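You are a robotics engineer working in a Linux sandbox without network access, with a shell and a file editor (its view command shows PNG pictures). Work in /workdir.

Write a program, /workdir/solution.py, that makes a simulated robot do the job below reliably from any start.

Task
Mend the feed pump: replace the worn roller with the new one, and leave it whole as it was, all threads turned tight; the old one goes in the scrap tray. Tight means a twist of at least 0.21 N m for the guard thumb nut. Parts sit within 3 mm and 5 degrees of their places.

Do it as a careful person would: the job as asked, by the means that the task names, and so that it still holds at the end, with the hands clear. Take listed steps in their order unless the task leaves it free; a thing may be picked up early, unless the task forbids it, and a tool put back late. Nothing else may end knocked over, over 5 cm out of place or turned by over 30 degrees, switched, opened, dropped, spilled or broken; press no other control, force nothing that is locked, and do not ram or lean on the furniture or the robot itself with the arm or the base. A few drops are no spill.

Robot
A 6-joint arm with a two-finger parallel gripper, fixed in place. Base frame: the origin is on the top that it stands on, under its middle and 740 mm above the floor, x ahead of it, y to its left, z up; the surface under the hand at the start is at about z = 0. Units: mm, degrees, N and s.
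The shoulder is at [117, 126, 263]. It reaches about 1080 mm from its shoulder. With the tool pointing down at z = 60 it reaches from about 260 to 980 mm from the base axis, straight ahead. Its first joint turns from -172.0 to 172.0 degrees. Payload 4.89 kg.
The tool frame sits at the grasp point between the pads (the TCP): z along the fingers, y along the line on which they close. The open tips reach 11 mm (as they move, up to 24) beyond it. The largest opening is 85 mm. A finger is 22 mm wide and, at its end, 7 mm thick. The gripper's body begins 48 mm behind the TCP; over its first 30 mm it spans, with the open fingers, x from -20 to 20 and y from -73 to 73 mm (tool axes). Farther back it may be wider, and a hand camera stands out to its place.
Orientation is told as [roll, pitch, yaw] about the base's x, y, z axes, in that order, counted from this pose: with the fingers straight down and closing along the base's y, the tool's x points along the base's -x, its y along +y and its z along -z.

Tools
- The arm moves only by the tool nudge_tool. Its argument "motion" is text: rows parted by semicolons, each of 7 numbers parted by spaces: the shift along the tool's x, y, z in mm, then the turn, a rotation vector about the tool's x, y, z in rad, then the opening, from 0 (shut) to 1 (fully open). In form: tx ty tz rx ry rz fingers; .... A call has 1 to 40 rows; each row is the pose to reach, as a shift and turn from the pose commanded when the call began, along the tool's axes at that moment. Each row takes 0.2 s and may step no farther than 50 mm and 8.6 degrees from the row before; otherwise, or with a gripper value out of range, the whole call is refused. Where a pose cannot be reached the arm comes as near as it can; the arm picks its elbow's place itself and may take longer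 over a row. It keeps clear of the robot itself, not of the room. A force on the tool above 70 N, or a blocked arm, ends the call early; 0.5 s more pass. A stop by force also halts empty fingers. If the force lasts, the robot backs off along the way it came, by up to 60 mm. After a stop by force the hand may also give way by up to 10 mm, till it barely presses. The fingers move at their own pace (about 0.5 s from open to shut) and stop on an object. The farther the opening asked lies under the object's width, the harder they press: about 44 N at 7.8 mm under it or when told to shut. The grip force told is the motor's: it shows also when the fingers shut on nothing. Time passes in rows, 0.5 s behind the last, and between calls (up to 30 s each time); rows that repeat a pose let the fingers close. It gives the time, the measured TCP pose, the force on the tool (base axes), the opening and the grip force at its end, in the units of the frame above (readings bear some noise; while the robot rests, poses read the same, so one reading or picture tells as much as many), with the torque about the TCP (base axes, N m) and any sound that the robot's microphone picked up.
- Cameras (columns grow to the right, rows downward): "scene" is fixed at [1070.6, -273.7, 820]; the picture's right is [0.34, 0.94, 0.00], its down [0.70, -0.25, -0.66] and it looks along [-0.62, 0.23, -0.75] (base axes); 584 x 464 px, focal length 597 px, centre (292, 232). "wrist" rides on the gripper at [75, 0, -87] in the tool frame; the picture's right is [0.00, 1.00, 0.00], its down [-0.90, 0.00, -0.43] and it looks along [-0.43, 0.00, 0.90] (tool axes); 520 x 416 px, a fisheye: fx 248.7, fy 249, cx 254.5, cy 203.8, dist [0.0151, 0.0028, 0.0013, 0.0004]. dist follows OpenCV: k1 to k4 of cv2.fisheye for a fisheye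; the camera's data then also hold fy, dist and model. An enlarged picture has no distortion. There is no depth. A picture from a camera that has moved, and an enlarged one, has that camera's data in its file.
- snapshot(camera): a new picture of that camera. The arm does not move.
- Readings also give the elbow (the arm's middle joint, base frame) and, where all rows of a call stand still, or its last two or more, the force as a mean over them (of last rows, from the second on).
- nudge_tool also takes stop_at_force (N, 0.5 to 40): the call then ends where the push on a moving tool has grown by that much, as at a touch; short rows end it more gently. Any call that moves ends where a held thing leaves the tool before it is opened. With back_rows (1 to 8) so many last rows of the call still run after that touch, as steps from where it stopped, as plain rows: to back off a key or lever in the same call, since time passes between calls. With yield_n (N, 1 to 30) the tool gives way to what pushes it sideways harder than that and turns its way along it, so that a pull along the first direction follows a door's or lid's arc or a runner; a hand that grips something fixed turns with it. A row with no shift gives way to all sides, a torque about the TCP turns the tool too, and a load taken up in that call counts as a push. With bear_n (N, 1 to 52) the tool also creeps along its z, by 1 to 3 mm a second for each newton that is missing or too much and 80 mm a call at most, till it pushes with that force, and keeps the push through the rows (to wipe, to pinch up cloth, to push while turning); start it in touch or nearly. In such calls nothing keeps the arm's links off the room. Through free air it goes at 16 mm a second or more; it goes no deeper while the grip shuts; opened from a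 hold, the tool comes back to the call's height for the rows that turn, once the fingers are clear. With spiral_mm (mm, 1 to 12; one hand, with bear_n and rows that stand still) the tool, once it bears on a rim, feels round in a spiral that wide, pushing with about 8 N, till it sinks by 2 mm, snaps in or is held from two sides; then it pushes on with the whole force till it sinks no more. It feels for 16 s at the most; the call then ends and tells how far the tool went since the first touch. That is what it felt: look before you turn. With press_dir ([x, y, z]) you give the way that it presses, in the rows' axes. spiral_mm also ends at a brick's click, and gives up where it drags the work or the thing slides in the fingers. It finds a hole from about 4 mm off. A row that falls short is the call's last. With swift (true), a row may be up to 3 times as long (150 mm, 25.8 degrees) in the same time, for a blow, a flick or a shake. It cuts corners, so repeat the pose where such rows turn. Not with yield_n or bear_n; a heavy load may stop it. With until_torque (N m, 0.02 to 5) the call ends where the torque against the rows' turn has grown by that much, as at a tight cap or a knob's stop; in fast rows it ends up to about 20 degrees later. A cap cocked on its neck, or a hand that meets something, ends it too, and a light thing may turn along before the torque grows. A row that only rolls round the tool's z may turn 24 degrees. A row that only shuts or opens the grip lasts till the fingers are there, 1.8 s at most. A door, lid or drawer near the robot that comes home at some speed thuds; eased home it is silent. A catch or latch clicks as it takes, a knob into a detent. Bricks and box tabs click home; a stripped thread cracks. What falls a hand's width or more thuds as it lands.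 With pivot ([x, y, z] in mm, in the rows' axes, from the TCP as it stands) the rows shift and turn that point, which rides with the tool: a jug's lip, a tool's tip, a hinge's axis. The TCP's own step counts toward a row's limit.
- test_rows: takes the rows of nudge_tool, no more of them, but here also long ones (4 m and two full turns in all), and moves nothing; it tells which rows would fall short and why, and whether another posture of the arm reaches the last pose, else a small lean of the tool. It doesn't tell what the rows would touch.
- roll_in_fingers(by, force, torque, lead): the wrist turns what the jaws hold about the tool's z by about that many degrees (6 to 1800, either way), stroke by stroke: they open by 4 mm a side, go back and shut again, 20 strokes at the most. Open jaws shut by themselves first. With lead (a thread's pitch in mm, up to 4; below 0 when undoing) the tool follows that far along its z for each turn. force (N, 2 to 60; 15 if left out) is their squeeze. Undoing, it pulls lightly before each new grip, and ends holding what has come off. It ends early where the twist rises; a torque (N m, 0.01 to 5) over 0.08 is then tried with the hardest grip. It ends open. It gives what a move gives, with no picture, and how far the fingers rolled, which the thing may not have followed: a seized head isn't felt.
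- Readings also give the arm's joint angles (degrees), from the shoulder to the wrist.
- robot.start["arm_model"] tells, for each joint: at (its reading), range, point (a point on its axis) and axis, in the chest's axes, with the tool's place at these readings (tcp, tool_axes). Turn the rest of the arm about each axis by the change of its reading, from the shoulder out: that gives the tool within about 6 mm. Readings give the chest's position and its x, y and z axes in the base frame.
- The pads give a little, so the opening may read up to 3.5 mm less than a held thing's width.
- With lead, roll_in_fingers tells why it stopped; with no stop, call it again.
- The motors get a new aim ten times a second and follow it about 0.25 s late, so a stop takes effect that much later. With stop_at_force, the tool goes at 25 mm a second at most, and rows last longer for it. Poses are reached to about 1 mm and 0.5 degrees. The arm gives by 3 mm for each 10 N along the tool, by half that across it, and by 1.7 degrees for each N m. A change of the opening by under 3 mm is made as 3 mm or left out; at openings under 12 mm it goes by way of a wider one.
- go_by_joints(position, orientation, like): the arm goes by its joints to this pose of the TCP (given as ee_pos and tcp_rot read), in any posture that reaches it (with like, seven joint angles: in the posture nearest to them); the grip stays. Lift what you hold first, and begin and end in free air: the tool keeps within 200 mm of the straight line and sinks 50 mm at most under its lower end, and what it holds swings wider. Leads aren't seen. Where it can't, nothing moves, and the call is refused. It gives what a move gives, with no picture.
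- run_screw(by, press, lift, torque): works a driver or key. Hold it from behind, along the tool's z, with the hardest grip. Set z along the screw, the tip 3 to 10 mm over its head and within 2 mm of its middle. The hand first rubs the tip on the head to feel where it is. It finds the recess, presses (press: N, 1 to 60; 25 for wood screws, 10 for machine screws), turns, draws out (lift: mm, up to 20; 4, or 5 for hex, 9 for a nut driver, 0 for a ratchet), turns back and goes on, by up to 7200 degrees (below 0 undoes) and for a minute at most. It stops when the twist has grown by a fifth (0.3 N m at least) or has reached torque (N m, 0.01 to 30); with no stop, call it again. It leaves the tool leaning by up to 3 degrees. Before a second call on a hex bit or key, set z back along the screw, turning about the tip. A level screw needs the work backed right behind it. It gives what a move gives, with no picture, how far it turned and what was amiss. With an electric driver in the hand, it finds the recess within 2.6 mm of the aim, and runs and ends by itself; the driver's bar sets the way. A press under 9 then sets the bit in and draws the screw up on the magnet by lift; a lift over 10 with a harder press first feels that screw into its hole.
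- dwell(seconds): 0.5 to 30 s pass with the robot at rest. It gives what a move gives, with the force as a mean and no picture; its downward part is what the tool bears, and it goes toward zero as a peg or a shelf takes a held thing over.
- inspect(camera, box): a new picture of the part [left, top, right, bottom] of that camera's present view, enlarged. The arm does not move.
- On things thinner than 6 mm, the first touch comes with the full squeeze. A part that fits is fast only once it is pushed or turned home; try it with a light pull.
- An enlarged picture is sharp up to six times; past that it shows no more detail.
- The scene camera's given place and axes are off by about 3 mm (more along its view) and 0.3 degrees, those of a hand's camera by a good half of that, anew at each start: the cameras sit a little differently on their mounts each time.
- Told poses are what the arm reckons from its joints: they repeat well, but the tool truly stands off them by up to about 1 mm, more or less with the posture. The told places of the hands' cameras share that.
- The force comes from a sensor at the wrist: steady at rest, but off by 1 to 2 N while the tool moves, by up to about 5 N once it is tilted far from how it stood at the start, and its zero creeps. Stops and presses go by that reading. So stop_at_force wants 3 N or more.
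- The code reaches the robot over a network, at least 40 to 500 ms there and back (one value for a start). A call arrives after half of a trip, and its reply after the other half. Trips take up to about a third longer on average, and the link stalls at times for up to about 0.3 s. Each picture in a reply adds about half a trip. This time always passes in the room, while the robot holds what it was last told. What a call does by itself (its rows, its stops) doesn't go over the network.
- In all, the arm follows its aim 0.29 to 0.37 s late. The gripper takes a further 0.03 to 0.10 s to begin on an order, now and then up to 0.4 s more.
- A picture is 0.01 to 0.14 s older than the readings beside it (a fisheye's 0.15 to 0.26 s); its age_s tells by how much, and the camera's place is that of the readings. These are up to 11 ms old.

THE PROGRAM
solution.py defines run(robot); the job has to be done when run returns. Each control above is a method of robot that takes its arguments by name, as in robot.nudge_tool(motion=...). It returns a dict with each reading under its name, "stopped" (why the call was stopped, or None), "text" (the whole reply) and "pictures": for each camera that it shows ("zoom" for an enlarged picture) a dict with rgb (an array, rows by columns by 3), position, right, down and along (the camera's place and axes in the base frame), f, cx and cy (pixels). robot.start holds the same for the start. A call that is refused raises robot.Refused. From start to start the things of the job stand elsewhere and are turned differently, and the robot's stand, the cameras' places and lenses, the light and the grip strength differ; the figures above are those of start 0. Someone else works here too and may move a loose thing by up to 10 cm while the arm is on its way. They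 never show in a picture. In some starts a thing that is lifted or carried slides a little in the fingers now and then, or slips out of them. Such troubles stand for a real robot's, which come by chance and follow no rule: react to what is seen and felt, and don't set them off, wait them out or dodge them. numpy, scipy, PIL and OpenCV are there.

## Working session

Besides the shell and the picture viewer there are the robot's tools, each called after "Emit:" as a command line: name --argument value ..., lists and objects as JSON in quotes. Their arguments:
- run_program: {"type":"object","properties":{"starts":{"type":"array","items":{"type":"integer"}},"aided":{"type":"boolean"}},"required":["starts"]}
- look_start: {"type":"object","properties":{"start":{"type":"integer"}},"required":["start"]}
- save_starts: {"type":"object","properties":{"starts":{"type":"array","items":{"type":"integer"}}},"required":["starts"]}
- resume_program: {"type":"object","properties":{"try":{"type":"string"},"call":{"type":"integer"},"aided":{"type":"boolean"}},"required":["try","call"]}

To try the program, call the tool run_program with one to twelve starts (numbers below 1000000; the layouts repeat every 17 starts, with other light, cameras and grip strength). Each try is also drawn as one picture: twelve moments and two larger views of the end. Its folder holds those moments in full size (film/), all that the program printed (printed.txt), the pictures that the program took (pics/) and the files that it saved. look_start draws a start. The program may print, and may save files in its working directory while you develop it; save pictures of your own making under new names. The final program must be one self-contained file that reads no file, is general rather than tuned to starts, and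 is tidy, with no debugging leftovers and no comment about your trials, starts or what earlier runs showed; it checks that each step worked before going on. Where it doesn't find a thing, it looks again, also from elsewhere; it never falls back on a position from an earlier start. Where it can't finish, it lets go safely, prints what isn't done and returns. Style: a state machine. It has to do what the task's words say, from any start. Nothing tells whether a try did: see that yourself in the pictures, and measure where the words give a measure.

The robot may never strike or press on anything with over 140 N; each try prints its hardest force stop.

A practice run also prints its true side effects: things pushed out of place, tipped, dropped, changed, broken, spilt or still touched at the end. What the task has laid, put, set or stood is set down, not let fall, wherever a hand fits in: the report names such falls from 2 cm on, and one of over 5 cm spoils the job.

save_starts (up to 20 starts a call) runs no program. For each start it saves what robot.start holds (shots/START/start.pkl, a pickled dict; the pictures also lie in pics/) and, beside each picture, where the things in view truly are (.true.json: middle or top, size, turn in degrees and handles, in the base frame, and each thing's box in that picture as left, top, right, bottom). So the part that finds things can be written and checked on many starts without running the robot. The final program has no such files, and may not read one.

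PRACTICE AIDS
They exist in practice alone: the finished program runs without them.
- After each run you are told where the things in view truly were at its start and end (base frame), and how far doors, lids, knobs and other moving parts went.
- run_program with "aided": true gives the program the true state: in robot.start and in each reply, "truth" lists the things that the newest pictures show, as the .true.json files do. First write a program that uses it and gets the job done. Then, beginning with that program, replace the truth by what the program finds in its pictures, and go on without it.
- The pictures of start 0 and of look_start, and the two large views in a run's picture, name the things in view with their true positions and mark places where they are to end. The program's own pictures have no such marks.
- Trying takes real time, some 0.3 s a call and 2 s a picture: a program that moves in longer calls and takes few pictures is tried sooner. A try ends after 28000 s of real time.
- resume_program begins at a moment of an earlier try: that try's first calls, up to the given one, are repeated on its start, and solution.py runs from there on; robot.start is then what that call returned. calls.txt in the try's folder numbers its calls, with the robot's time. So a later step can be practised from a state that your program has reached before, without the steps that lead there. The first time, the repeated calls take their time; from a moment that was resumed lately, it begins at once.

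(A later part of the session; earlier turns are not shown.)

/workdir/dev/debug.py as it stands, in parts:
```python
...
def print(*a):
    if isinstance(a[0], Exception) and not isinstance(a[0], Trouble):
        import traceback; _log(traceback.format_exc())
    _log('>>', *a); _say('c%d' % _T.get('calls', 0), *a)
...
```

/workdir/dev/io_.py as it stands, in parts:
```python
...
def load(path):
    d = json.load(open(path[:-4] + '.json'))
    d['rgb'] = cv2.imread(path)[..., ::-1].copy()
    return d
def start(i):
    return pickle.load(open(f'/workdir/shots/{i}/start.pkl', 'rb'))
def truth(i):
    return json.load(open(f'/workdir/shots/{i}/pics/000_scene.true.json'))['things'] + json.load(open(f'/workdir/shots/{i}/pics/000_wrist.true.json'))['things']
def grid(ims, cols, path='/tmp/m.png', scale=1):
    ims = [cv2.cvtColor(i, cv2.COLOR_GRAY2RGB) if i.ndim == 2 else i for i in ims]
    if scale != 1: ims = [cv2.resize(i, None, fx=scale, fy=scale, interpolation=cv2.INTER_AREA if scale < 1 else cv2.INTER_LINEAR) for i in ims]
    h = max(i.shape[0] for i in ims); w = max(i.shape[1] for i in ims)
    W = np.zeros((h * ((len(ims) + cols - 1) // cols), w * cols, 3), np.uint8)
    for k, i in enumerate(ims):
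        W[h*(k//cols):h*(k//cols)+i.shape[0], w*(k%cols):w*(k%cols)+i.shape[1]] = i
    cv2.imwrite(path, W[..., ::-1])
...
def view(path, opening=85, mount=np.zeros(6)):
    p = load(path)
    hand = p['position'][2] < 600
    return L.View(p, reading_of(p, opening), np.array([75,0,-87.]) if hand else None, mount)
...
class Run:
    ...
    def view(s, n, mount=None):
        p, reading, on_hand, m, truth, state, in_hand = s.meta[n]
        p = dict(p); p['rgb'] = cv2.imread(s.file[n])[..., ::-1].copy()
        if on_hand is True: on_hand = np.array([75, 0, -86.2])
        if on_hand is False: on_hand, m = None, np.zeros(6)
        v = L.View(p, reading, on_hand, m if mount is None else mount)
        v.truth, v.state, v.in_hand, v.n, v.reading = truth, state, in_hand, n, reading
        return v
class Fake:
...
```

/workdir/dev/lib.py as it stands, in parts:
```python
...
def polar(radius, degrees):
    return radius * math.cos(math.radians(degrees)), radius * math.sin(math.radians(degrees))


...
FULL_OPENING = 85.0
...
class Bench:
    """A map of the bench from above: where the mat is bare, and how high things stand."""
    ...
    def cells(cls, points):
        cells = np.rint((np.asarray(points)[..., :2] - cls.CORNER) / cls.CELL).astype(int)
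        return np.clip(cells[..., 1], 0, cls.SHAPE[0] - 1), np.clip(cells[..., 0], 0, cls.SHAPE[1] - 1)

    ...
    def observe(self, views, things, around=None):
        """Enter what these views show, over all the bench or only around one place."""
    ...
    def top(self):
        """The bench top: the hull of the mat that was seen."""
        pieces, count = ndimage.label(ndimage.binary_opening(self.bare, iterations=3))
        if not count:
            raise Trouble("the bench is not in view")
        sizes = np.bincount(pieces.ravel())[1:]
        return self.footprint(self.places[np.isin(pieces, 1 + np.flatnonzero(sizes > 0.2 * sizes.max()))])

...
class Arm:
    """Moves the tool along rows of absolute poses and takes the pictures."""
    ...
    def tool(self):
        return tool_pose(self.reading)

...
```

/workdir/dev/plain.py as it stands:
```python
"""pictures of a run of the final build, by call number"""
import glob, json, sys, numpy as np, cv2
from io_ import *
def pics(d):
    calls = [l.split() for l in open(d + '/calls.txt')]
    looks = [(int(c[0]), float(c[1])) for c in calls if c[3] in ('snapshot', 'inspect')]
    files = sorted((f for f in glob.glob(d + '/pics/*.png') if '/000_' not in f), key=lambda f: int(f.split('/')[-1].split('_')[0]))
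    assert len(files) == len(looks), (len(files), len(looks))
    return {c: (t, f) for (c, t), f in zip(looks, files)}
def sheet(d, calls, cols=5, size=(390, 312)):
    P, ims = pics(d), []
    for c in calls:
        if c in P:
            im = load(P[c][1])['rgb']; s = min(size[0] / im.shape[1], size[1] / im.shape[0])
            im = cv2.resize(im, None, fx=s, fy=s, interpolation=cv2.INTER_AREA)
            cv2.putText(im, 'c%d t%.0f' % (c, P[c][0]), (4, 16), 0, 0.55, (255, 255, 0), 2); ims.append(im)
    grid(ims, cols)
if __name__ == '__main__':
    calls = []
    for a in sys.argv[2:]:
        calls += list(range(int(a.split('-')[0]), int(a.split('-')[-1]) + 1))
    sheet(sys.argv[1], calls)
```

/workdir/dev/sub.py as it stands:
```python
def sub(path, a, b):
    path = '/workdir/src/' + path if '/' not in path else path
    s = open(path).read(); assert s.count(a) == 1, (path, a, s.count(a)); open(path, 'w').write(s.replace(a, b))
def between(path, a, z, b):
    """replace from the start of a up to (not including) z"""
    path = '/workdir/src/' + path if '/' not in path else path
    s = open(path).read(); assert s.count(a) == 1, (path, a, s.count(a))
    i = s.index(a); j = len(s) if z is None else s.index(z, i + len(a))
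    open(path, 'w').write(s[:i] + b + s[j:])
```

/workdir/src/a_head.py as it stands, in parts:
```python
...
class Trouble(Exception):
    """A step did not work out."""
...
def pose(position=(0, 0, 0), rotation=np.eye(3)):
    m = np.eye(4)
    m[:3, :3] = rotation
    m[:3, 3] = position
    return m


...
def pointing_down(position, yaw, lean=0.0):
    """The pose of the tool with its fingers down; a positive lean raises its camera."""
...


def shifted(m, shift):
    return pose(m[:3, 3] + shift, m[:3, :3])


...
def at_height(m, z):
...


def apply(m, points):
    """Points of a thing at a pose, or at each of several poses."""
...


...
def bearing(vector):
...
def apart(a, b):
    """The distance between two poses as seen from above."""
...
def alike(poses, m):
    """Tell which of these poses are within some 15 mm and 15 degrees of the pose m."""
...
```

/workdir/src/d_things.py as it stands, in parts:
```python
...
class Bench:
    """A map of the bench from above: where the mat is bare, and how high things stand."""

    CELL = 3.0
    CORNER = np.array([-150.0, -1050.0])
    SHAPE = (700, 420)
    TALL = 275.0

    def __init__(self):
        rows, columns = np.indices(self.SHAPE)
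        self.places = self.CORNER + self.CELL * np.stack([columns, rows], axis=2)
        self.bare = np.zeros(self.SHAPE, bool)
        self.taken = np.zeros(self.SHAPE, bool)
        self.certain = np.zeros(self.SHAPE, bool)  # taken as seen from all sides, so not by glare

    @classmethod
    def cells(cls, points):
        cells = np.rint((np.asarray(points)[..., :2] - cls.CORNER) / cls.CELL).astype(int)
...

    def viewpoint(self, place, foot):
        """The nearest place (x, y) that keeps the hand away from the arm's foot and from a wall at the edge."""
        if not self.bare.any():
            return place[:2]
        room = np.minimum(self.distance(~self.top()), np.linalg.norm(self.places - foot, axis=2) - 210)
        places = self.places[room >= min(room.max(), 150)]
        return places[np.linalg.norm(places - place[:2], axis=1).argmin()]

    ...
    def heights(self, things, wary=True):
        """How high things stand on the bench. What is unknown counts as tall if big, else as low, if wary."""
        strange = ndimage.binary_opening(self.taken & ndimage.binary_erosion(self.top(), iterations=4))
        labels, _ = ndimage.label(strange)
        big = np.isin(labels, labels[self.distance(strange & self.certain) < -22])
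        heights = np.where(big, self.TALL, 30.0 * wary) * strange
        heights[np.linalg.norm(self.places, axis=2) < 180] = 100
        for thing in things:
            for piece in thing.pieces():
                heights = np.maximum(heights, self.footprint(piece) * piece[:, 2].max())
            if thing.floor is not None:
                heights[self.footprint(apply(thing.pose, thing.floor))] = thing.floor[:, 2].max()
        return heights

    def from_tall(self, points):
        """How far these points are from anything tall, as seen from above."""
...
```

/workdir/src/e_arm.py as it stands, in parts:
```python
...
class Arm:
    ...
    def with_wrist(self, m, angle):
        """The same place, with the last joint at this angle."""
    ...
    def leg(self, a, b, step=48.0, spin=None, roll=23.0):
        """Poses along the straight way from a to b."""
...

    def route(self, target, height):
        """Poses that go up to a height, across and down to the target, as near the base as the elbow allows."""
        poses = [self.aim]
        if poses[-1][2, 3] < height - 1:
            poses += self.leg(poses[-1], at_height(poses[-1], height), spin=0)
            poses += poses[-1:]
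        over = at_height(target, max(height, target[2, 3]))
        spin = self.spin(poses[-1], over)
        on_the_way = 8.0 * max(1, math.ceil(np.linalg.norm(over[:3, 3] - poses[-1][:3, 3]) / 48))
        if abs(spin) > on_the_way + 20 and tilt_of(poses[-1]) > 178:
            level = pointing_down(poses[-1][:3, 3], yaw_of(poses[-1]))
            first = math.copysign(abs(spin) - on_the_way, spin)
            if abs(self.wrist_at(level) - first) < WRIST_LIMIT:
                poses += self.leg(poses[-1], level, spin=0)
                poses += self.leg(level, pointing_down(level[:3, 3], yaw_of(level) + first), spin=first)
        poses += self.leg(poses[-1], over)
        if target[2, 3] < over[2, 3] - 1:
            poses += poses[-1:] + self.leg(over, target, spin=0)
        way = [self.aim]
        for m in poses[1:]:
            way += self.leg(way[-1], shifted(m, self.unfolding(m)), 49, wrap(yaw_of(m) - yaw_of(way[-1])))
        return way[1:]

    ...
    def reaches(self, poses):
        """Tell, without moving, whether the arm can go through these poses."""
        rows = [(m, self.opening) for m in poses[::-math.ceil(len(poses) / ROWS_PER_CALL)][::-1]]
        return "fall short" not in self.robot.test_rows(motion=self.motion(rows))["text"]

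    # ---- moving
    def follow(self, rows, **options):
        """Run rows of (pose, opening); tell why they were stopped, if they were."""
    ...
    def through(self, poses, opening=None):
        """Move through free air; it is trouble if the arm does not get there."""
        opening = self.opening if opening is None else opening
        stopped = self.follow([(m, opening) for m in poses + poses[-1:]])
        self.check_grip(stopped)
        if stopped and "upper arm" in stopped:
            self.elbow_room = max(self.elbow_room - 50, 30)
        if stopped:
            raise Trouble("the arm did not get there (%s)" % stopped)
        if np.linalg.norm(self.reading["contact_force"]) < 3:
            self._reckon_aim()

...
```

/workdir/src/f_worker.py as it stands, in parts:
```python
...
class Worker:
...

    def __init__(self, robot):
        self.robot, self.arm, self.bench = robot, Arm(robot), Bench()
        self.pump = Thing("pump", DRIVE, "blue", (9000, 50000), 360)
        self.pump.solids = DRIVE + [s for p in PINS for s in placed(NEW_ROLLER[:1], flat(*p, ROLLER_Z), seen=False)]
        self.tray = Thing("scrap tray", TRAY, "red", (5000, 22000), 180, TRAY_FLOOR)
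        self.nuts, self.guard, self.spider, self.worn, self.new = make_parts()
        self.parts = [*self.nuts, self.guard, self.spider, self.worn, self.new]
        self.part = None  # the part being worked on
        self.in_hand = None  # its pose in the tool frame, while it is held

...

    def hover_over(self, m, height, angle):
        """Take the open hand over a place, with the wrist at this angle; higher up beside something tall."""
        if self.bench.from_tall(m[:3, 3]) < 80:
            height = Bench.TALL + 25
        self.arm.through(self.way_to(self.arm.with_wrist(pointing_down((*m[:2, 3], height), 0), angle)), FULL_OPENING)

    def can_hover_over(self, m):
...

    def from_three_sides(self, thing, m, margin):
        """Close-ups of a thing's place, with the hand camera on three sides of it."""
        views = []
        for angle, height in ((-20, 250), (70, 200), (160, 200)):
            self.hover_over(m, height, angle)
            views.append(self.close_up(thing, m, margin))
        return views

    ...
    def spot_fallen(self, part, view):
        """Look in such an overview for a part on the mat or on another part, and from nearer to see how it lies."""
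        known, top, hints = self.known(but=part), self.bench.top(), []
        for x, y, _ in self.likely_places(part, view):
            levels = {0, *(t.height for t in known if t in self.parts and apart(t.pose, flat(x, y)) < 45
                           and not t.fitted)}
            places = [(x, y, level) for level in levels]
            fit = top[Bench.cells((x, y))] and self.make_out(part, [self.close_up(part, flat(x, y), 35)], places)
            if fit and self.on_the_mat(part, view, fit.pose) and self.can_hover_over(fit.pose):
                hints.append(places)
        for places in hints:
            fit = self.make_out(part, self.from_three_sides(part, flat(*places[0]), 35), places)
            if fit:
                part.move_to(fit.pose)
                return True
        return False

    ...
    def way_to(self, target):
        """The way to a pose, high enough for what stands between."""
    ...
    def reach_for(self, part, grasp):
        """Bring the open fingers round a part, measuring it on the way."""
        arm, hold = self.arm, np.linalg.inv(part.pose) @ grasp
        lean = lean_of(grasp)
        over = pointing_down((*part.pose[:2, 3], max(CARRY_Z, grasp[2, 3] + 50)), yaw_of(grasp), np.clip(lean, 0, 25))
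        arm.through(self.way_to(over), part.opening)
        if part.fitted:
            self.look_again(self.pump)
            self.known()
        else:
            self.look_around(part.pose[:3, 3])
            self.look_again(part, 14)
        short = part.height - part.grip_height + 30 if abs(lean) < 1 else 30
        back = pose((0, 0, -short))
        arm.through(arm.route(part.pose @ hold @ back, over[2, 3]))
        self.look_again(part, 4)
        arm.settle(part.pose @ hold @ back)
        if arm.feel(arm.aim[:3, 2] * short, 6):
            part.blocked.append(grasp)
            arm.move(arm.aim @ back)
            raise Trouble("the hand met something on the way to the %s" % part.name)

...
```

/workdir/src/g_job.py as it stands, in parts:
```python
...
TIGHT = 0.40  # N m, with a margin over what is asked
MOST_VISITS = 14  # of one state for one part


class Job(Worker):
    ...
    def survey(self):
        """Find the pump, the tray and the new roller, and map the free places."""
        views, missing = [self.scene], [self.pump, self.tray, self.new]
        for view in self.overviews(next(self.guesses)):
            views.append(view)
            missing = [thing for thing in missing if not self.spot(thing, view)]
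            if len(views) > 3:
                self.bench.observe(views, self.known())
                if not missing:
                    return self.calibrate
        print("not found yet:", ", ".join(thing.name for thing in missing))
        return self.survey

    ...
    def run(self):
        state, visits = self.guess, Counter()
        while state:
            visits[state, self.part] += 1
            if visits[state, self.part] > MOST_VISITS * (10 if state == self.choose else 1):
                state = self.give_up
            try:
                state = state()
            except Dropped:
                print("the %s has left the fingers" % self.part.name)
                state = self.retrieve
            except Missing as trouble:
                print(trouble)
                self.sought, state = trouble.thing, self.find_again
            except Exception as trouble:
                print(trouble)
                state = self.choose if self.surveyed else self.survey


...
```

View /tmp/m.png

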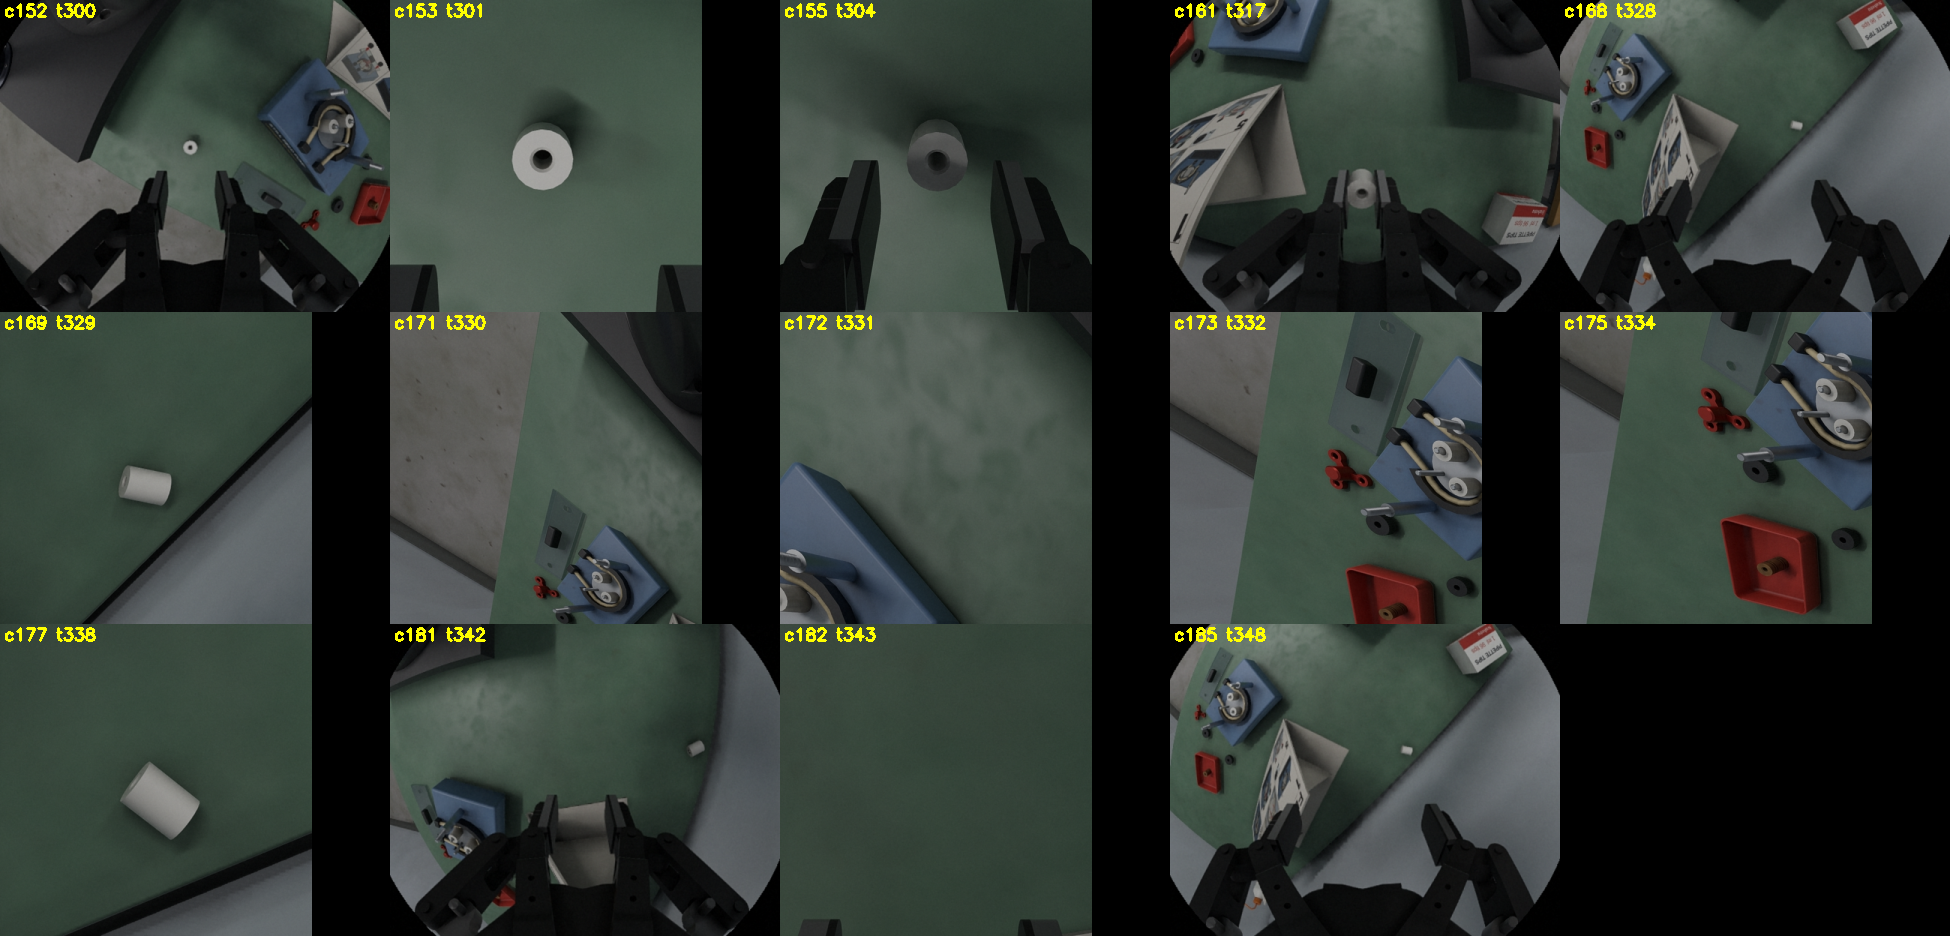

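```bash
cd /workdir; sed -n '1,/^class Bench/p' src/d_things.py; cat dev/walls.py | head -40
```

```text
# ---------------------------------------------------------------- the things

LEANS = (-34.0, 62.0)  # how far the tool can lean near the bench: camera down, camera up


class Thing:
    """Something on the bench: its shape, how to spot it, and where it was last seen."""

    def __init__(self, name, solids, colour, area, period, floor=None):
        self.name, self.solids, self.colour, self.area = name, solids, colour, area
        self.period = period  # it looks the same when turned this far; 0 for round things
        self.floor = floor  # the corners of its hollow
        self.pose = None
        self.points = np.vstack([s.points for s in solids])
        self.points = self.points[ConvexHull(self.points).vertices]
        self.radius = float(np.hypot(self.points[:, 0], self.points[:, 1]).max())
        self.height = float(self.points[:, 2].max())

    def move_to(self, m):
        """Take this pose or, of those that look the same, the one that is turned least from the last."""
        if self.pose is not None and self.period:
            turned = yaw_of(self.pose) - yaw_of(m)
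            m = m @ flat(0, 0, 0, turned - wrap(turned, self.period))
        self.pose = m

    def shows_turns(self, m):
        """Tell whether it looks different when it is turned about the vertical."""
        return bool(self.period) or 10 < tilt_of(m) < 170

    def tint(self, colours):
        """The pixels that could show it; glare makes dark things look light."""
        return colours["dark"] | colours["white"] if self.colour in ("dark", "white") else colours[self.colour]

    def pieces(self, m=None):
        return [apply(self.pose if m is None else m, s.points) for s in self.solids]

    def lowest(self, m):
        return float(apply(m, self.points)[:, 2].min())


class Part(Thing):
    """A thing that is taken off the pump or put on it."""

    def __init__(self, name, solids, colour, area, period, *, width, grip, yaws, depth, travel, rights, lies,
                 seat=None):
        super().__init__(name, solids, colour, area, period)
        self.width = width  # between the fingers
        self.grip = grip  # the heights between which the fingers can take it
        self.yaws = yaws  # of the tool on it
        self.grip_height = self.height - depth + tip_reach(width)  # of the TCP over its foot, in a plain hold
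        self.travel = travel  # how far the pins or studs reach over its foot
        self.rights = rights  # the tilt from which it falls back on its foot
        self.lies = lies  # the other tilts at which it comes to rest
        self.middle = np.array([0, 0, sum(grip) / 2])
        self.seat = seat  # its pose in the pump's frame
        self.fitted = True
        self.lift = 0.0  # how high it sits over its seat
        self.first_hold = None  # how it was held when it was taken off
        self.blocked = []  # the tool poses on the way to which the hand met something
        self.opening = width + 14

    def attitudes(self, place):
        """For each way that it can lie or lean: its poses, turned all round, at a place (x, y, level)."""
        for tilt, side in sorted({*product((0, *self.lies), [0]), *product((15, 30, 90), (0, self.period / 2))}):
            m = pose(rotation=turn("x", tilt) @ turn("z", side))
            m = shifted(m, (0, -apply(m, self.middle)[1], -self.lowest(m)))
            yield [flat(*place, yaw) @ m for yaw in range(0, 360 if tilt % 180 else self.period or 1, 15)]

    def plain_holds(self, yaws=None):
        """Tool poses, in the part's frame, from straight above."""
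        return np.array([pointing_down((0, 0, self.grip_height), yaw) for yaw in yaws or self.yaws])

    def leaning_holds(self):
        """Tool poses, in the part's frame, that lean about the line on which the fingers close, and their worth.

        A hold is worth more, the more of the part the pads cover and the more upright it can be set down.
        """
        tip, rim = tip_reach(self.width), hand_rim(self.width, spacing=60)
        shifts = np.array([pose((aside, 0, deep - tip)) for aside in range(-9, 10) for deep in range(-1, 10)])
        finger = np.mgrid[-11:11:5j, self.width / 2 + 2:self.width / 2 + 14:3j, tip - 30:tip:6j].reshape(3, -1).T
        axis, found = np.outer(np.linspace(*self.grip, 12), UP), []
        for lean in range(-180, 180, 4):
            holds = pointing_down(self.middle, self.yaws[0], lean) @ shifts
            x, _, z = apply(np.linalg.inv(holds), axis).T
            covered = np.clip(np.minimum(11 - np.abs(x), tip - z), 0, 5).mean(axis=0)
            worth = 6 * covered - np.abs(self.rests(holds)[0])
            usable = (covered > 0.8) & np.isfinite(worth)
            if self.period:
                usable &= ~np.any([s.near(apply(holds, finger), 0.7) for s in self.solids], axis=(0, 2))
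            for yaw in self.yaws if usable.any() else ():
                turned = flat(0, 0, 0, yaw - self.yaws[0]) @ holds
                tools = self.pose @ turned
                if LEANS[0] <= lean_of(tools[0]) <= LEANS[1] and abs(tools[0, 2, 1]) < 0.7:
                    clear = apply(tools, rim)[..., 2].min(axis=1) > max(self.lowest(self.pose), 0) + 1.2
                    if (usable & clear).any():
                        k = np.where(usable & clear, worth, -np.inf).argmax()
                        found.append((turned[k], worth[k] - 30 * abs(tools[0, 2, 1])))
        return np.array([hold for hold, _ in found]).reshape(-1, 4, 4), np.array([worth for _, worth in found])

    def rests(self, holds, slack=0.0):
        """How to set the part down from each of these holds, as near upright as can be.

        Gives its tilts (infinite where there is no way) and the tool's poses with the part at the origin.
        """
        best, places, rim = np.full(len(holds), np.inf), holds.copy(), hand_rim(self.width, spacing=60)
        tilts = [*range(-self.rights, self.rights + 1, 5), *self.lies, *(-tilt for tilt in self.lies)]
        for tilt in sorted(tilts, key=abs, reverse=True):
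            tilted = pose(rotation=turn("y", tilt) @ turn("z", -yaw_of(holds[0])))
            tools = shifted(tilted, -self.lowest(tilted) * UP) @ holds
            if LEANS[0] - slack <= lean_of(tools[0]) <= LEANS[1] + slack:
                lack = 1.5 - apply(tools, rim)[..., 2].min(axis=1)
                tools[:, 2, 3] += np.maximum(lack, 0)
                best[lack <= slack], places[lack <= slack] = tilt, tools[lack <= slack]
        return best, places

    def underside(self, m):
        """Points along the rim of its footprint and across it, just over the bench."""
        points = apply(m, self.points)[:, :2]
        rim = points[ConvexHull(points).vertices]
        rim = np.vstack([rim, rim[:1]])
        way = np.concatenate([[0], np.cumsum(np.linalg.norm(np.diff(rim, axis=0), axis=1))])
        marks = np.linspace(0, way[-1], max(12, int(way[-1] / 12)), endpoint=False)
        rim = np.column_stack([np.interp(marks, way, rim[:, 0]), np.interp(marks, way, rim[:, 1]), 0 * marks + 2])
        return np.vstack([rim, (rim[::3] + rim.mean(axis=0)) / 2])


def make_parts():
    any_way = tuple(range(0, 360, 15))
    nuts = [Part("thumb nut %d" % (k + 1), NUT, "dark", (300, 1500), 0, width=29, grip=(5, 16), yaws=any_way,
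                 depth=13, travel=STUD_TOP - NUT_Z, rights=20, lies=(90, 180), seat=flat(*stud, NUT_Z))
            for k, stud in enumerate(STUDS)]
    guard = Part("guard", GUARD, "dark", (250, 1500), 180, width=14, grip=(8, 25), yaws=(0, 180),
                 depth=14, travel=STUD_TOP - GUARD_Z, rights=40, lies=(), seat=flat(0, 0, GUARD_Z))
    spider = Part("spider", SPIDER, "red", (450, 2200), 120, width=18, grip=(7, 22), yaws=(-90, 30, 150),
                  depth=11.5, travel=PIN_TOP - SPIDER_Z, rights=45, lies=(124, 155, 180), seat=flat(0, 0, SPIDER_Z))
    worn, new = (Part(name, solids, colour, (120, 1100), 0, width=20, grip=(0, 26), yaws=any_way,
                      depth=12, travel=PIN_TOP - ROLLER_Z, rights=10, lies=(90,))
                 for name, solids, colour in (("worn roller", WORN_ROLLER, "brown"),
                                              ("new roller", NEW_ROLLER, "white")))
    new.fitted = False
    return nuts, guard, spider, worn, new


# ---------------------------------------------------------------- the bench

class Bench:
import sys,re; sys.path.insert(0,'/workdir/dev')
from io_ import *
RUNS={0:'016_start34',1:'016_start35',2:'014_start2',3:'015_start20',4:'014_start4',5:'017_start39',6:'014_start6',7:'014_start7',8:'014_start8',9:'015_start26',10:'015_start27',11:'014_start11',12:'015_start29',13:'015_start30',14:'015_start31',15:'015_start32',16:'015_start33'}
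def job_of(lay):
    R=Run('/workdir/runs/'+RUNS[lay]); c=[c for c,(n,z) in sorted(R.dbg['saves'].items()) if n=='calibrate'][0]
    return R,thaw(R,c,lay)
if __name__=='__main__':
    ims=[]
    for lay in RUNS:
        R,job=job_of(lay); b=job.bench
        im=np.zeros(b.SHAPE+(3,),np.uint8); top=b.top()
        im[b.taken]=(90,90,90); im[top]=(0,60,120); im[b.bare]=(0,160,0)
        r,c=b.cells(job.arm.foot); cv2.circle(im,(int(c),int(r)),70,(255,255,0),1); cv2.circle(im,(int(c),int(r)),3,(255,0,0),-1)
        im=np.ascontiguousarray(im[::-1][130:660]); cv2.putText(im,str(lay),(5,30),0,1,(255,255,255),2); ims.append(im)
    grid(ims,6,scale=0.55)
```

```bash
cd /workdir; grep -n "def alike" -A8 src/a_head.py; grep -n "def hand_rim" -B30 -A22 src/b_shapes.py | head -110; cd dev; cat > maps.py <<'E'
"""bench maps from the survey pictures of final-build runs"""
import glob, sys, pickle, re
from io_ import *
import plain
out = {}
for d in sorted(glob.glob('../runs/04[567]_start*')):
    n = int(d.split('start')[1]); P = plain.pics(d)
    views = [view(d + '/pics/000_scene.png')]
    for c, (t, f) in P.items():
        if f.endswith('wrist.png'):
            v = view(f)
            if v.tool[2, 3] < 360: break
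            views.append(v)
    b = L.Bench(); b.observe(views, [])
    out[n] = (np.packbits(b.bare), np.packbits(b.taken), len(views))
pickle.dump(out, open('maps.pkl', 'wb')); print({n: v[2] for n, v in out.items()})
E
timeout 500 python3 maps.py; python3 -c "
from io_ import *
print([(t['name'], t.get('middle') or t.get('top')) for t in truth(16)][:12])"
```

```text
96:def alike(poses, m):
97-    """Tell which of these poses are within some 15 mm and 15 degrees of the pose m."""
98-    return (np.abs(poses - m)[:, :3] < (0.25, 0.25, 0.25, 15)).all(axis=(1, 2))
99-
100-
101-def tool_pose(reading):
102-    return pose(reading["ee_pos"], turn("xyz", reading["tcp_rot"]) @ DOWN)
103-
104-
87-               for radius, z in ((6, 0), (10, 3.8), (10, 28.5), (8.5, 30.2))
88-               for x, y in (polar(radius, a) for a in range(5, 360, 10))], "tray", WARM)]
89-
90-TRAY_Z = 4.0
91-TRAY_FLOOR = block(118, 88, 0, TRAY_Z)
92-
93-FULL_OPENING = 85.0
94-
95-
96-def tip_reach(opening):
97-    """How far the finger tips stand beyond the TCP."""
98-    return math.sqrt(56.8 ** 2 - (opening / 2 - 5.4) ** 2) - 32.3
99-
100-
101-def hand_pieces(opening):
102-    """The corners of the hand's convex pieces, in the tool frame."""
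103-    inner, tip = opening / 2, tip_reach(opening)
104-    pieces = [block(44, 80, -100, -46)]
105-    for side in (-1, 1):
106-        pad = block(22, 7.5, tip - 38, tip, (0, inner + 3.75))
107-        back = np.vstack([block(15, 8, tip - 38, tip - 1, (0, inner + 4)),
108-                          block(15, 16, tip - 38, tip - 16, (0, inner + 8))])
109-        knuckle = np.vstack([block(38, 22, tip - 52, tip - 36, (0, inner + 12)),
110-                             block(38, 26, -85, -70, (0, 17))])
111-        link = np.vstack([block(30, 26, tip - 50, tip - 34, (0, inner + 20)),
112-                          block(30, 30, -75, -45, (0, inner / 2 + 44))])
113-        pieces += [p * (1, side, 1) for p in (pad, back, knuckle, link)]
114-    return pieces
115-
116-
117:def hand_rim(opening, spacing=8.0):
118-    """Points on the underside of the hand and its camera, in the tool frame; too close for a stud to pass between."""
119-    def ticks(low, high):
120-        return np.linspace(low, high, math.ceil(abs(high - low) / spacing) + 1)
121-
122-    inner, tip, link = opening / 2, tip_reach(opening), max(opening / 2 + 32, 60)
123-    faces = [(-half, half, side * near, side * far, z) for side in (-1, 1) for half, near, far, z in (
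124-        (11, inner, inner + 8, tip), (11, inner + 8, inner + 8, tip - 18), (8, inner + 16, inner + 16, tip - 16),
125-        (19, inner + 8, inner + 30, tip - 36), (20, inner + 32, link, -40), (20, link, 73, -55))]
126-    faces += [(-22, 22, -30, 30, -46), (55, 112, -25, 25, -74)]
127-    points = [(x, y, z) for x0, x1, y0, y1, z in faces for x in ticks(x0, x1) for y in ticks(y0, y1)]
128-    points += [(*polar(radius, a), z) for radius, z in ((37, -75), (45, -75), (55, -120))
129-               for a in np.arange(0, 360, min(30, math.degrees(spacing / radius)))]
130-    return np.array(points, float)
131-
132-
{3090: 4, 3091: 4, 3092: 4, 3093: 4, 3094: 4, 3095: 4, 3096: 4, 3097: 4, 3098: 4, 3099: 4, 3100: 4, 3101: 4, 250777: 4, 3102: 4, 3103: 4, 3104: 4, 3105: 4, 3106: 4, 640019: 4, 71234: 4, 3107: 4, 3108: 4, 3109: 4, 3110: 4, 3111: 4, 3112: 4, 3113: 4, 3114: 5, 3115: 4, 3116: 4, 3117: 4, 3118: 4}
[('feed pump drive', None), ('roller', None), ('roller', None), ('roller', None), ('rotor spider', None), ('rotor guard', None), ('guard thumb nut', None), ('guard thumb nut', None), ('worn roller', None), ('scrap tray inside', [731.0, -31.0, 4.0]), ('scrap tray', None), ('feed pump leaflet', None)]
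```

```bash
cd /workdir/dev; python3 -c "
from io_ import *
print(truth(16)[0])"
cat > wall2.py <<'E'
import pickle
from io_ import *
from scipy.spatial import ConvexHull
M = pickle.load(open('maps.pkl', 'rb')); N = np.prod(L.Bench.SHAPE)
def bench(n):
    b = L.Bench(); b.bare, b.taken = (np.unpackbits(z)[:N].reshape(b.SHAPE).astype(bool) for z in M[n][:2]); b.certain = b.taken.copy()
    return b
def places(n):
    T = truth(n % 17); get = lambda t: np.array(next(v for k, v in t.items() if k.startswith(('middle', 'top', 'cent')) and isinstance(v, list)))
    return [get(next(t for t in T if f(t))) for f in (lambda t: t['name'] == 'feed pump drive', lambda t: t['name'] == 'scrap tray inside', lambda t: t['name'] == 'roller' and get(t)[2] < 30)]
if __name__ == '__main__':
    ims = []
    for n in range(3090, 3107):
        b = bench(n); top = b.top(); im = np.zeros(b.SHAPE + (3,), np.uint8)
        im[b.taken] = (90, 90, 90); im[top] = (0, 60, 120); im[b.bare] = (0, 160, 0)
        foot = L.Arm(Fake(start(n % 17))).foot
        for p, col in zip([*places(n), foot], [(0, 0, 255), (255, 0, 0), (255, 255, 255), (255, 255, 0)]):
            r, c = b.cells(p); cv2.circle(im, (int(c), int(r)), 8, col, -1)
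        im = np.ascontiguousarray(im[::-1][130:660]); cv2.putText(im, str(n % 17), (5, 30), 0, 1, (255, 255, 255), 2); ims.append(im)
    grid(ims, 6, scale=0.55)
E
python3 wall2.py
```

```text
{'name': 'feed pump drive', 'centre': [442.0, 1.0, 69.0], 'size': [190.0, 140.0, 137.0], 'yaw': -14.0, 'tilt': 0, 'foot_top_z': [0.0, 137.0], 'box': [233, 180, 322, 297]}
```

View /tmp/m.png

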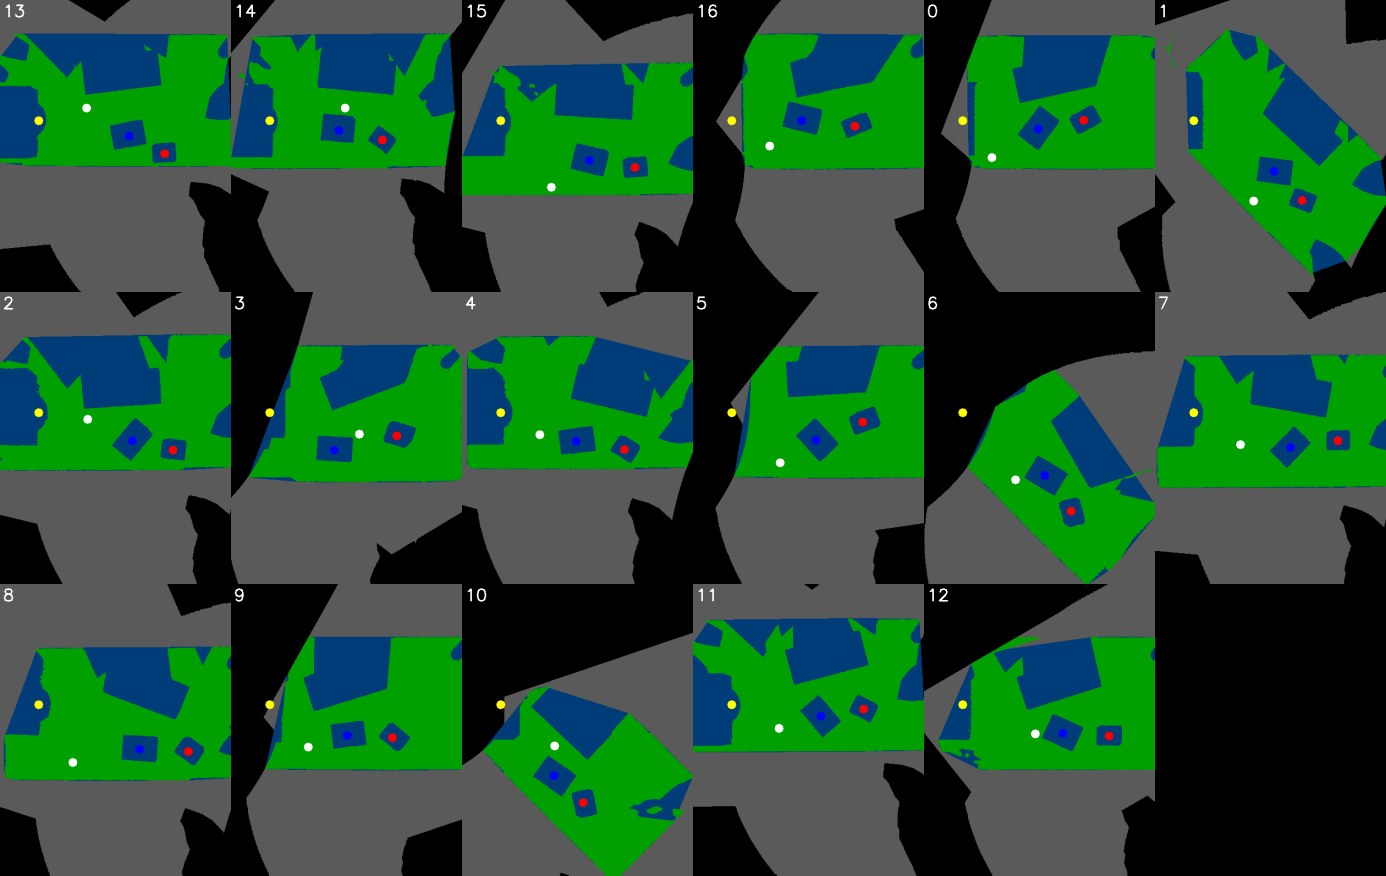

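```bash
cd /workdir/dev; PYTHONPATH=.:$PYTHONPATH python3 - <<'E'
from sub import *
# the bench knows its wall
sub('d_things.py', '''    TALL = 275.0

    def __init__(self):''', '''    TALL = 275.0
    TURNING_ROOM = 140.0  # what the hand and its camera need round the tool's axis

    def __init__(self):''')
sub('d_things.py', '''  # taken as seen from all sides, so not by glare
''', '''  # taken as seen from all sides, so not by glare
        self.front, self.back = np.zeros(2), -999.0  # the way from the wall, and the wall's place along it
''')
sub('d_things.py', '''    def viewpoint(self, place, foot):''', '''    def note_wall(self, work):
        """The edge that the work stands at is open; reckon with a wall along the opposite one."""
        top = self.places[self.top()]
        corners, ways = top[ConvexHull(top).vertices], np.array([polar(1, a) for a in np.arange(0, 360, 0.5)])
        self.front = ways[((corners - work[:2]) @ ways.T).max(axis=0).argmin()]
        self.back = (corners @ self.front).min()

    def from_wall(self, points):
        return points[..., :2] @ self.front - self.back

    def off_wall(self, tool):
        """A tool's pose, drawn back from the wall till the hand can turn there."""
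        lack = self.TURNING_ROOM - self.from_wall(apply(tool, [(0, 0, 0), (0, 0, -240)])).min()
        return shifted(tool, (*self.front * max(lack, 0), 0))

    def viewpoint(self, place, foot):''')
sub('d_things.py', '''        heights[np.linalg.norm(self.places, axis=2) < 180] = 100
''', '''        heights[np.linalg.norm(self.places, axis=2) < 180] = 100
        heights[self.from_wall(self.places) < 0] = 2000
''')
# the arm turns only off the wall, and does not repeat a move that met something
sub('e_arm.py', '''    def __init__(self, robot):
        self.robot, self.reading = robot, robot.start
''', '''    def __init__(self, robot, bench):
        self.robot, self.reading, self.bench = robot, robot.start, bench
        self.barred = np.empty((0, 4, 4))  # the poses on the way to which the hand has hit something
''')
between('e_arm.py', '''        """Poses that go up to a height, across''', '''        on_the_way = 8.0''', '''        """Poses that go up to a height, across and down to the target, off the wall and as the elbow allows."""
        poses = [self.aim]
        if poses[-1][2, 3] < height - 1:
            poses += self.leg(poses[-1], at_height(poses[-1], height), spin=0)
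            poses += poses[-1:]
        poses += self.slide(poses[-1], self.bench.off_wall(poses[-1]))
        last = at_height(target, max(height, target[2, 3]))
        over = self.bench.off_wall(last)
        spin = self.spin(poses[-1], over)
''')
sub('e_arm.py', '''        poses += self.leg(poses[-1], over)
        if target[2, 3] < over[2, 3] - 1:
            poses += poses[-1:] + self.leg(over, target, spin=0)
''', '''        poses += self.leg(poses[-1], over) + self.slide(over, last)
        if target[2, 3] < last[2, 3] - 1:
            poses += poses[-1:] + self.leg(last, target, spin=0)
''')
sub('e_arm.py', '''    def route(self, target, height):''', '''    def slide(self, a, b):
        """Poses that shift the tool sideways, with a halt at either end; none if it is there already."""
        return [a, *self.leg(a, b, 25, spin=0), b] if apart(a, b) > 0.01 else []

    def route(self, target, height):''')
sub('e_arm.py', '''        """Tell, without moving, whether the arm can go through these poses."""
''', '''        """Tell, without moving, whether the arm can go through these poses."""
        if alike(self.barred, poses[-1]).any():
            return False
''')
sub('e_arm.py', '''        opening = self.opening if opening is None else opening
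        stopped = self.follow([(m, opening) for m in poses + poses[-1:]])
''', '''        if alike(self.barred, poses[-1]).any():
            raise Trouble("the way there is blocked")
        opening = self.opening if opening is None else opening
        stopped = self.follow([(m, opening) for m in poses + poses[-1:]])
        if stopped and "passed its limit" in stopped:
            self.barred = np.concatenate([self.barred, poses[-1:]])
''')
sub('f_worker.py', '''        self.robot, self.arm, self.bench = robot, Arm(robot), Bench()
''', '''        self.robot, self.bench = robot, Bench()
        self.arm = Arm(robot, self.bench)
''')
between('f_worker.py', '''    def hover_over(self, m, height, angle):''', '''    def from_three_sides''', '''    def way_over(self, m, height, angle):
        """The way to look down on a place, with the wrist at this angle; higher up beside something tall."""
        tool = self.bench.off_wall(pointing_down((*m[:2, 3], height), 0))
        if self.bench.from_tall(tool[:3, 3]) < 80:
            tool = at_height(tool, Bench.TALL + 25)
        return self.way_to(self.arm.with_wrist(tool, angle))

    def hover_over(self, m, height, angle):
        self.arm.through(self.way_over(m, height, angle), FULL_OPENING)

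''')
sub('f_worker.py', 'self.can_hover_over(fit.pose):', 'self.arm.reaches(self.way_over(fit.pose, 250, 0)):')
sub('f_worker.py', '''        arm.through(self.way_to(over), part.opening)
''', '''        arm.through(self.way_to(self.bench.off_wall(over)), part.opening)
''')
sub('g_job.py', '''                if not missing:
                    return self.calibrate
''', '''                if not missing:
                    self.bench.note_wall(self.pump.pose[:3, 3])
                    return self.calibrate
''')
sub('g_job.py', '''MOST_VISITS = 14  # of one state for one part
''', '''MOST_VISITS = 14  # of one state for one part
MOST_KNOCKS = 2
''')
sub('g_job.py', '''            if visits[state, self.part] > MOST_VISITS * (10 if state == self.choose else 1):
''', '''            in_circles = visits[state, self.part] > MOST_VISITS * (10 if state == self.choose else 1)
            if in_circles or len(self.arm.barred) >= MOST_KNOCKS:
''')
E
cd /workdir; grep -n "def apart" -A4 src/a_head.py; grep -n "def polar" -A3 src/*.py; grep -n "self.robot\b" src/f_worker.py src/g_job.py; dev/build.sh; cd dev; sed -i 's/L.Arm(Fake(start(n % 17))).foot/np.zeros(2)/' wall2.py; python3 - <<'E'
from wall2 import *
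for n in sorted(M, key=lambda n: n % 17):
    b = bench(n); p = places(n); b.note_wall(p[0])
    top = b.places[b.top()]
    print(n % 17, n, 'front %.1f' % L.bearing(b.front), 'wall from foot %.0f' % -b.back, 'depth %.0f' % np.ptp(top @ b.front), 'pump/tray/new', [int(b.from_wall(q)) for q in p])
E
cat debug.py | head -120
```

```text
91:def apart(a, b):
92-    """The distance between two poses as seen from above."""
93-    return float(np.linalg.norm(a[:2, 3] - b[:2, 3]))
94-
95-
src/b_shapes.py:50:def polar(radius, degrees):
src/b_shapes.py-51-    return radius * math.cos(math.radians(degrees)), radius * math.sin(math.radians(degrees))
src/b_shapes.py-52-
src/b_shapes.py-53-
src/f_worker.py:22:        self.robot, self.bench = robot, Bench()
0 3094 front -90.0 wall from foot 465 depth 729 pump/tray/new [511, 463, 665]
0 3111 front -90.0 wall from foot 468 depth 726 pump/tray/new [514, 466, 668]
1 3095 front -135.0 wall from foot 622 depth 723 pump/tray/new [464, 468, 656]
1 3112 front -135.0 wall from foot 615 depth 721 pump/tray/new [458, 462, 650]
2 3096 front -89.5 wall from foot 420 depth 739 pump/tray/new [577, 631, 459]
2 3113 front -90.0 wall from foot 417 depth 723 pump/tray/new [570, 622, 454]
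3 3097 front -90.0 wall from foot 369 depth 747 pump/tray/new [572, 496, 487]
3 640019 front -91.0 wall from foot 390 depth 774 pump/tray/new [586, 504, 498]
3 3114 front -90.5 wall from foot 378 depth 733 pump/tray/new [577, 498, 491]
4 3098 front -90.0 wall from foot 417 depth 723 pump/tray/new [574, 619, 537]
4 71234 front -90.0 wall from foot 414 depth 732 pump/tray/new [571, 616, 534]
4 3115 front -90.0 wall from foot 414 depth 732 pump/tray/new [571, 616, 534]
5 3099 front -90.0 wall from foot 366 depth 723 pump/tray/new [517, 416, 639]
5 3116 front -90.5 wall from foot 376 depth 728 pump/tray/new [522, 418, 645]
6 3100 front -135.5 wall from foot 564 depth 711 pump/tray/new [440, 475, 573]
6 3117 front -135.0 wall from foot 560 depth 738 pump/tray/new [442, 479, 574]
7 3101 front -90.0 wall from foot 315 depth 723 pump/tray/new [503, 469, 490]
7 3118 front -90.0 wall from foot 315 depth 723 pump/tray/new [503, 469, 490]
8 3102 front -90.0 wall from foot 315 depth 729 pump/tray/new [558, 571, 630]
9 3103 front -90.5 wall from foot 379 depth 731 pump/tray/new [543, 552, 607]
10 250777 front -135.0 wall from foot 518 depth 723 pump/tray/new [544, 533, 426]
10 3104 front -135.0 wall from foot 511 depth 721 pump/tray/new [538, 527, 420]
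11 3105 front -89.5 wall from foot 466 depth 728 pump/tray/new [533, 495, 598]
12 3106 front -90.0 wall from foot 369 depth 723 pump/tray/new [526, 540, 527]
13 3090 front -90.0 wall from foot 474 depth 723 pump/tray/new [557, 654, 404]
13 3107 front -89.5 wall from foot 462 depth 733 pump/tray/new [549, 648, 394]
14 3091 front -90.0 wall from foot 474 depth 735 pump/tray/new [528, 580, 406]
14 3108 front -90.0 wall from foot 468 depth 729 pump/tray/new [522, 574, 400]
15 3092 front -90.0 wall from foot 315 depth 720 pump/tray/new [532, 571, 678]
15 3109 front -90.0 wall from foot 312 depth 729 pump/tray/new [529, 568, 675]
16 3093 front -90.0 wall from foot 474 depth 738 pump/tray/new [473, 505, 613]
16 3110 front -90.5 wall from foot 474 depth 731 pump/tray/new [469, 498, 610]


# ======== dev instrumentation
import time as _time, os as _os, pickle as _pickle, sys as _sys
_N = [0]
_LOG = open('log.txt', 'w')
_say = print
def _log(*a):
    _say(*a, file=_LOG, flush=True)
def print(*a):
    if isinstance(a[0], Exception) and not isinstance(a[0], Trouble):
        import traceback; _log(traceback.format_exc())
    _log('>>', *a); _say('c%d' % _T.get('calls', 0), *a)
np.set_printoptions(suppress=True)
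_T = {}
_plain_run = run
def _draw(v, solids, m, name):
    im = v.rgb.astype(np.uint8).copy()
    im[~v.clear] = im[~v.clear] * 0.8 + np.array([30, 0, 30])
    o = Outline(v, solids, m)
    if len(o.points):
        off, st = o.nearest_edges(3)
        for p, d, s in zip(o.pixels, off, st):
            cv2.circle(im, tuple(np.rint(p).astype(int).tolist()), 1, (0, 255, 0) if abs(d) < 1.2 and s > .025 else (255, 0, 0), -1)
    cv2.imwrite(name, im[..., ::-1], [cv2.IMWRITE_JPEG_QUALITY, 80])
_fit_init = Fit.__init__
def _fit(self, views, solids, m, *a, **k):
    _fit_init(self, views, solids, m, *a, **k)
    _N[0] += 1
    _log('      fit#%d %s pic%d match %.2f seen %.2f p %s yaw %.1f tilt %.1f moved %s' % (_N[0], solids[0].group, getattr(views[0], 'n', -1), self.match, self.seen, self.pose[:3, 3].round(1), yaw_of(self.pose), tilt_of(self.pose), (self.pose - m)[:3, 3].round(1)), ('mount %s %s' % (self.mount[:3].round(2), np.degrees(self.mount[3:]).round(2))) if k.get('mount') is not None else '')
    if _T.get('draw', True) and self.match > 0.3:
        _draw(views[0], solids, self.pose, 'fit_%03d.jpg' % _N[0])
Fit.__init__ = _fit
_view_init = View.__init__
def _view(self, picture, reading, on_hand=None, mount=np.zeros(6)):
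    _view_init(self, picture, reading, on_hand, mount)
    self.n = _T.get('calls', 0)
    _T.setdefault('views', {})[self.n] = ({k: v for k, v in picture.items() if k != 'rgb'}, {k: reading[k] for k in ('ee_pos', 'tcp_rot', 'gripper_width')}, on_hand, mount, _T.get('truth'), _T.get('state'), None if _T.get('job') is None else _T['job'].in_hand)
View.__init__ = _view
class _Spy:
    def __init__(s, robot):
        s._r = robot; s.start = robot.start; s.Refused = robot.Refused
    def __getattr__(s, name):
        f = getattr(s._r, name)
        def call(**k):
            r = f(**k)
            _T['calls'] = _T.get('calls', 0) + 1
            if r.get('truth'): _T['truth'] = r['truth']
            if name not in ('snapshot', 'inspect', 'test_rows'):
                extra = [l for l in r['text'].split('\n') if l.split(':')[0] not in ('clock', 'ee_pos', 'tcp_rot', 'contact_force', 'ft_torque', 'gripper_width', 'grip_force', 'joint angles', 'elbow', 'chest position', 'chest axes', 'mean force', "joints allow a turn about the tool's z of")]
                _log('    c%d t%.0f n%d %s p%s r%s F%s Tz %.2f w%.1f j6 %.0f %s' % (_T['calls'], r['clock'], k.get('motion', '').count(';') + 1, {a: b for a, b in k.items() if a != 'motion'} or '', r['ee_pos'], r['tcp_rot'], r['contact_force'], r['ft_torque'][2], r['gripper_width'], r['joint angles'][-1], ' | '.join(extra).replace("the commanded pose now lies on the row's line, as far along as the tool got", 'LINE').replace('the force on the tool changed by as much as was asked', 'FORCE')))
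            elif r.get('truth'):
                now = sorted((t['name'][-9:], t['centre'], t['yaw'], t['tilt']) for t in r['truth'] if 'centre' in t)
                seen = _T.setdefault('seen', set())
                new = [t for t in now if str(t) not in seen]
                seen.update(str(t) for t in now)
                if new: _log('      truth', ' '.join('%s%s/%d/%d' % (n, [int(v) for v in c], y, t) for n, c, y, t in new))
            return r
        return call
def _trace(name):
    f = getattr(Job, name)
    def g(self, *a, **k):
        _T['state'] = (name, self.part and self.part.name); _T['job'] = self
        _log('STATE', name, self.part and self.part.name, 'c%d' % _T.get('calls', 0), 'cpu %.0f' % _time.process_time())
        if not a:
            keep = self.robot, self.arm.robot, self.arm.lens
            self.robot = self.arm.robot = self.arm.lens = None
            _T.setdefault('saves', {}).setdefault(_T.get('calls', 0), (name, _freeze(self)))
            self.robot, self.arm.robot, self.arm.lens = keep
        return f(self, *a, **k)
    g.__name__ = name
    setattr(Job, name, g)
def _freeze(job):
    things = {t.name: {k: v for k, v in vars(t).items() if k in ('pose', 'seat', 'fitted', 'first_hold', 'lift')} for t in [job.pump, job.tray, *job.parts]}
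    import copy
    return copy.deepcopy(dict(things=things, remove=[p.name for p in job.to_remove], fit=[p.name for p in job.to_fit], part=job.part and job.part.name, in_hand=job.in_hand, aim=job.arm.aim, opening=job.arm.opening, mount=job.arm.mount, bare=np.packbits(job.bench.bare), taken=np.packbits(job.bench.taken), certain=np.packbits(job.bench.certain), extra={k: v for k, v in vars(job).items() if k in ('axis', 'gripped')}))
for _n in ('survey', 'calibrate', 'unscrew', 'tell_worn', 'lift_off', 'park', 'scrap', 'fetch', 'slip_on', 'screw_on', 'finish', 'retrieve', 'tighten', 'check_seat', 'stand_up', 'inspect_work', 'regrip', 'find_again', 'give_up', 'locate', 'push_free', 'check_all'):
    if hasattr(Job, _n): _trace(_n)
MOST_VISITS = 5
def run(robot):
    try:
        _plain_run(_Spy(robot))
    except Exception:
        import traceback; _log(traceback.format_exc()); raise
    finally:
        _pickle.dump({k: _T.get(k) for k in ('views', 'saves')}, open('dbg.pkl', 'wb'))
```

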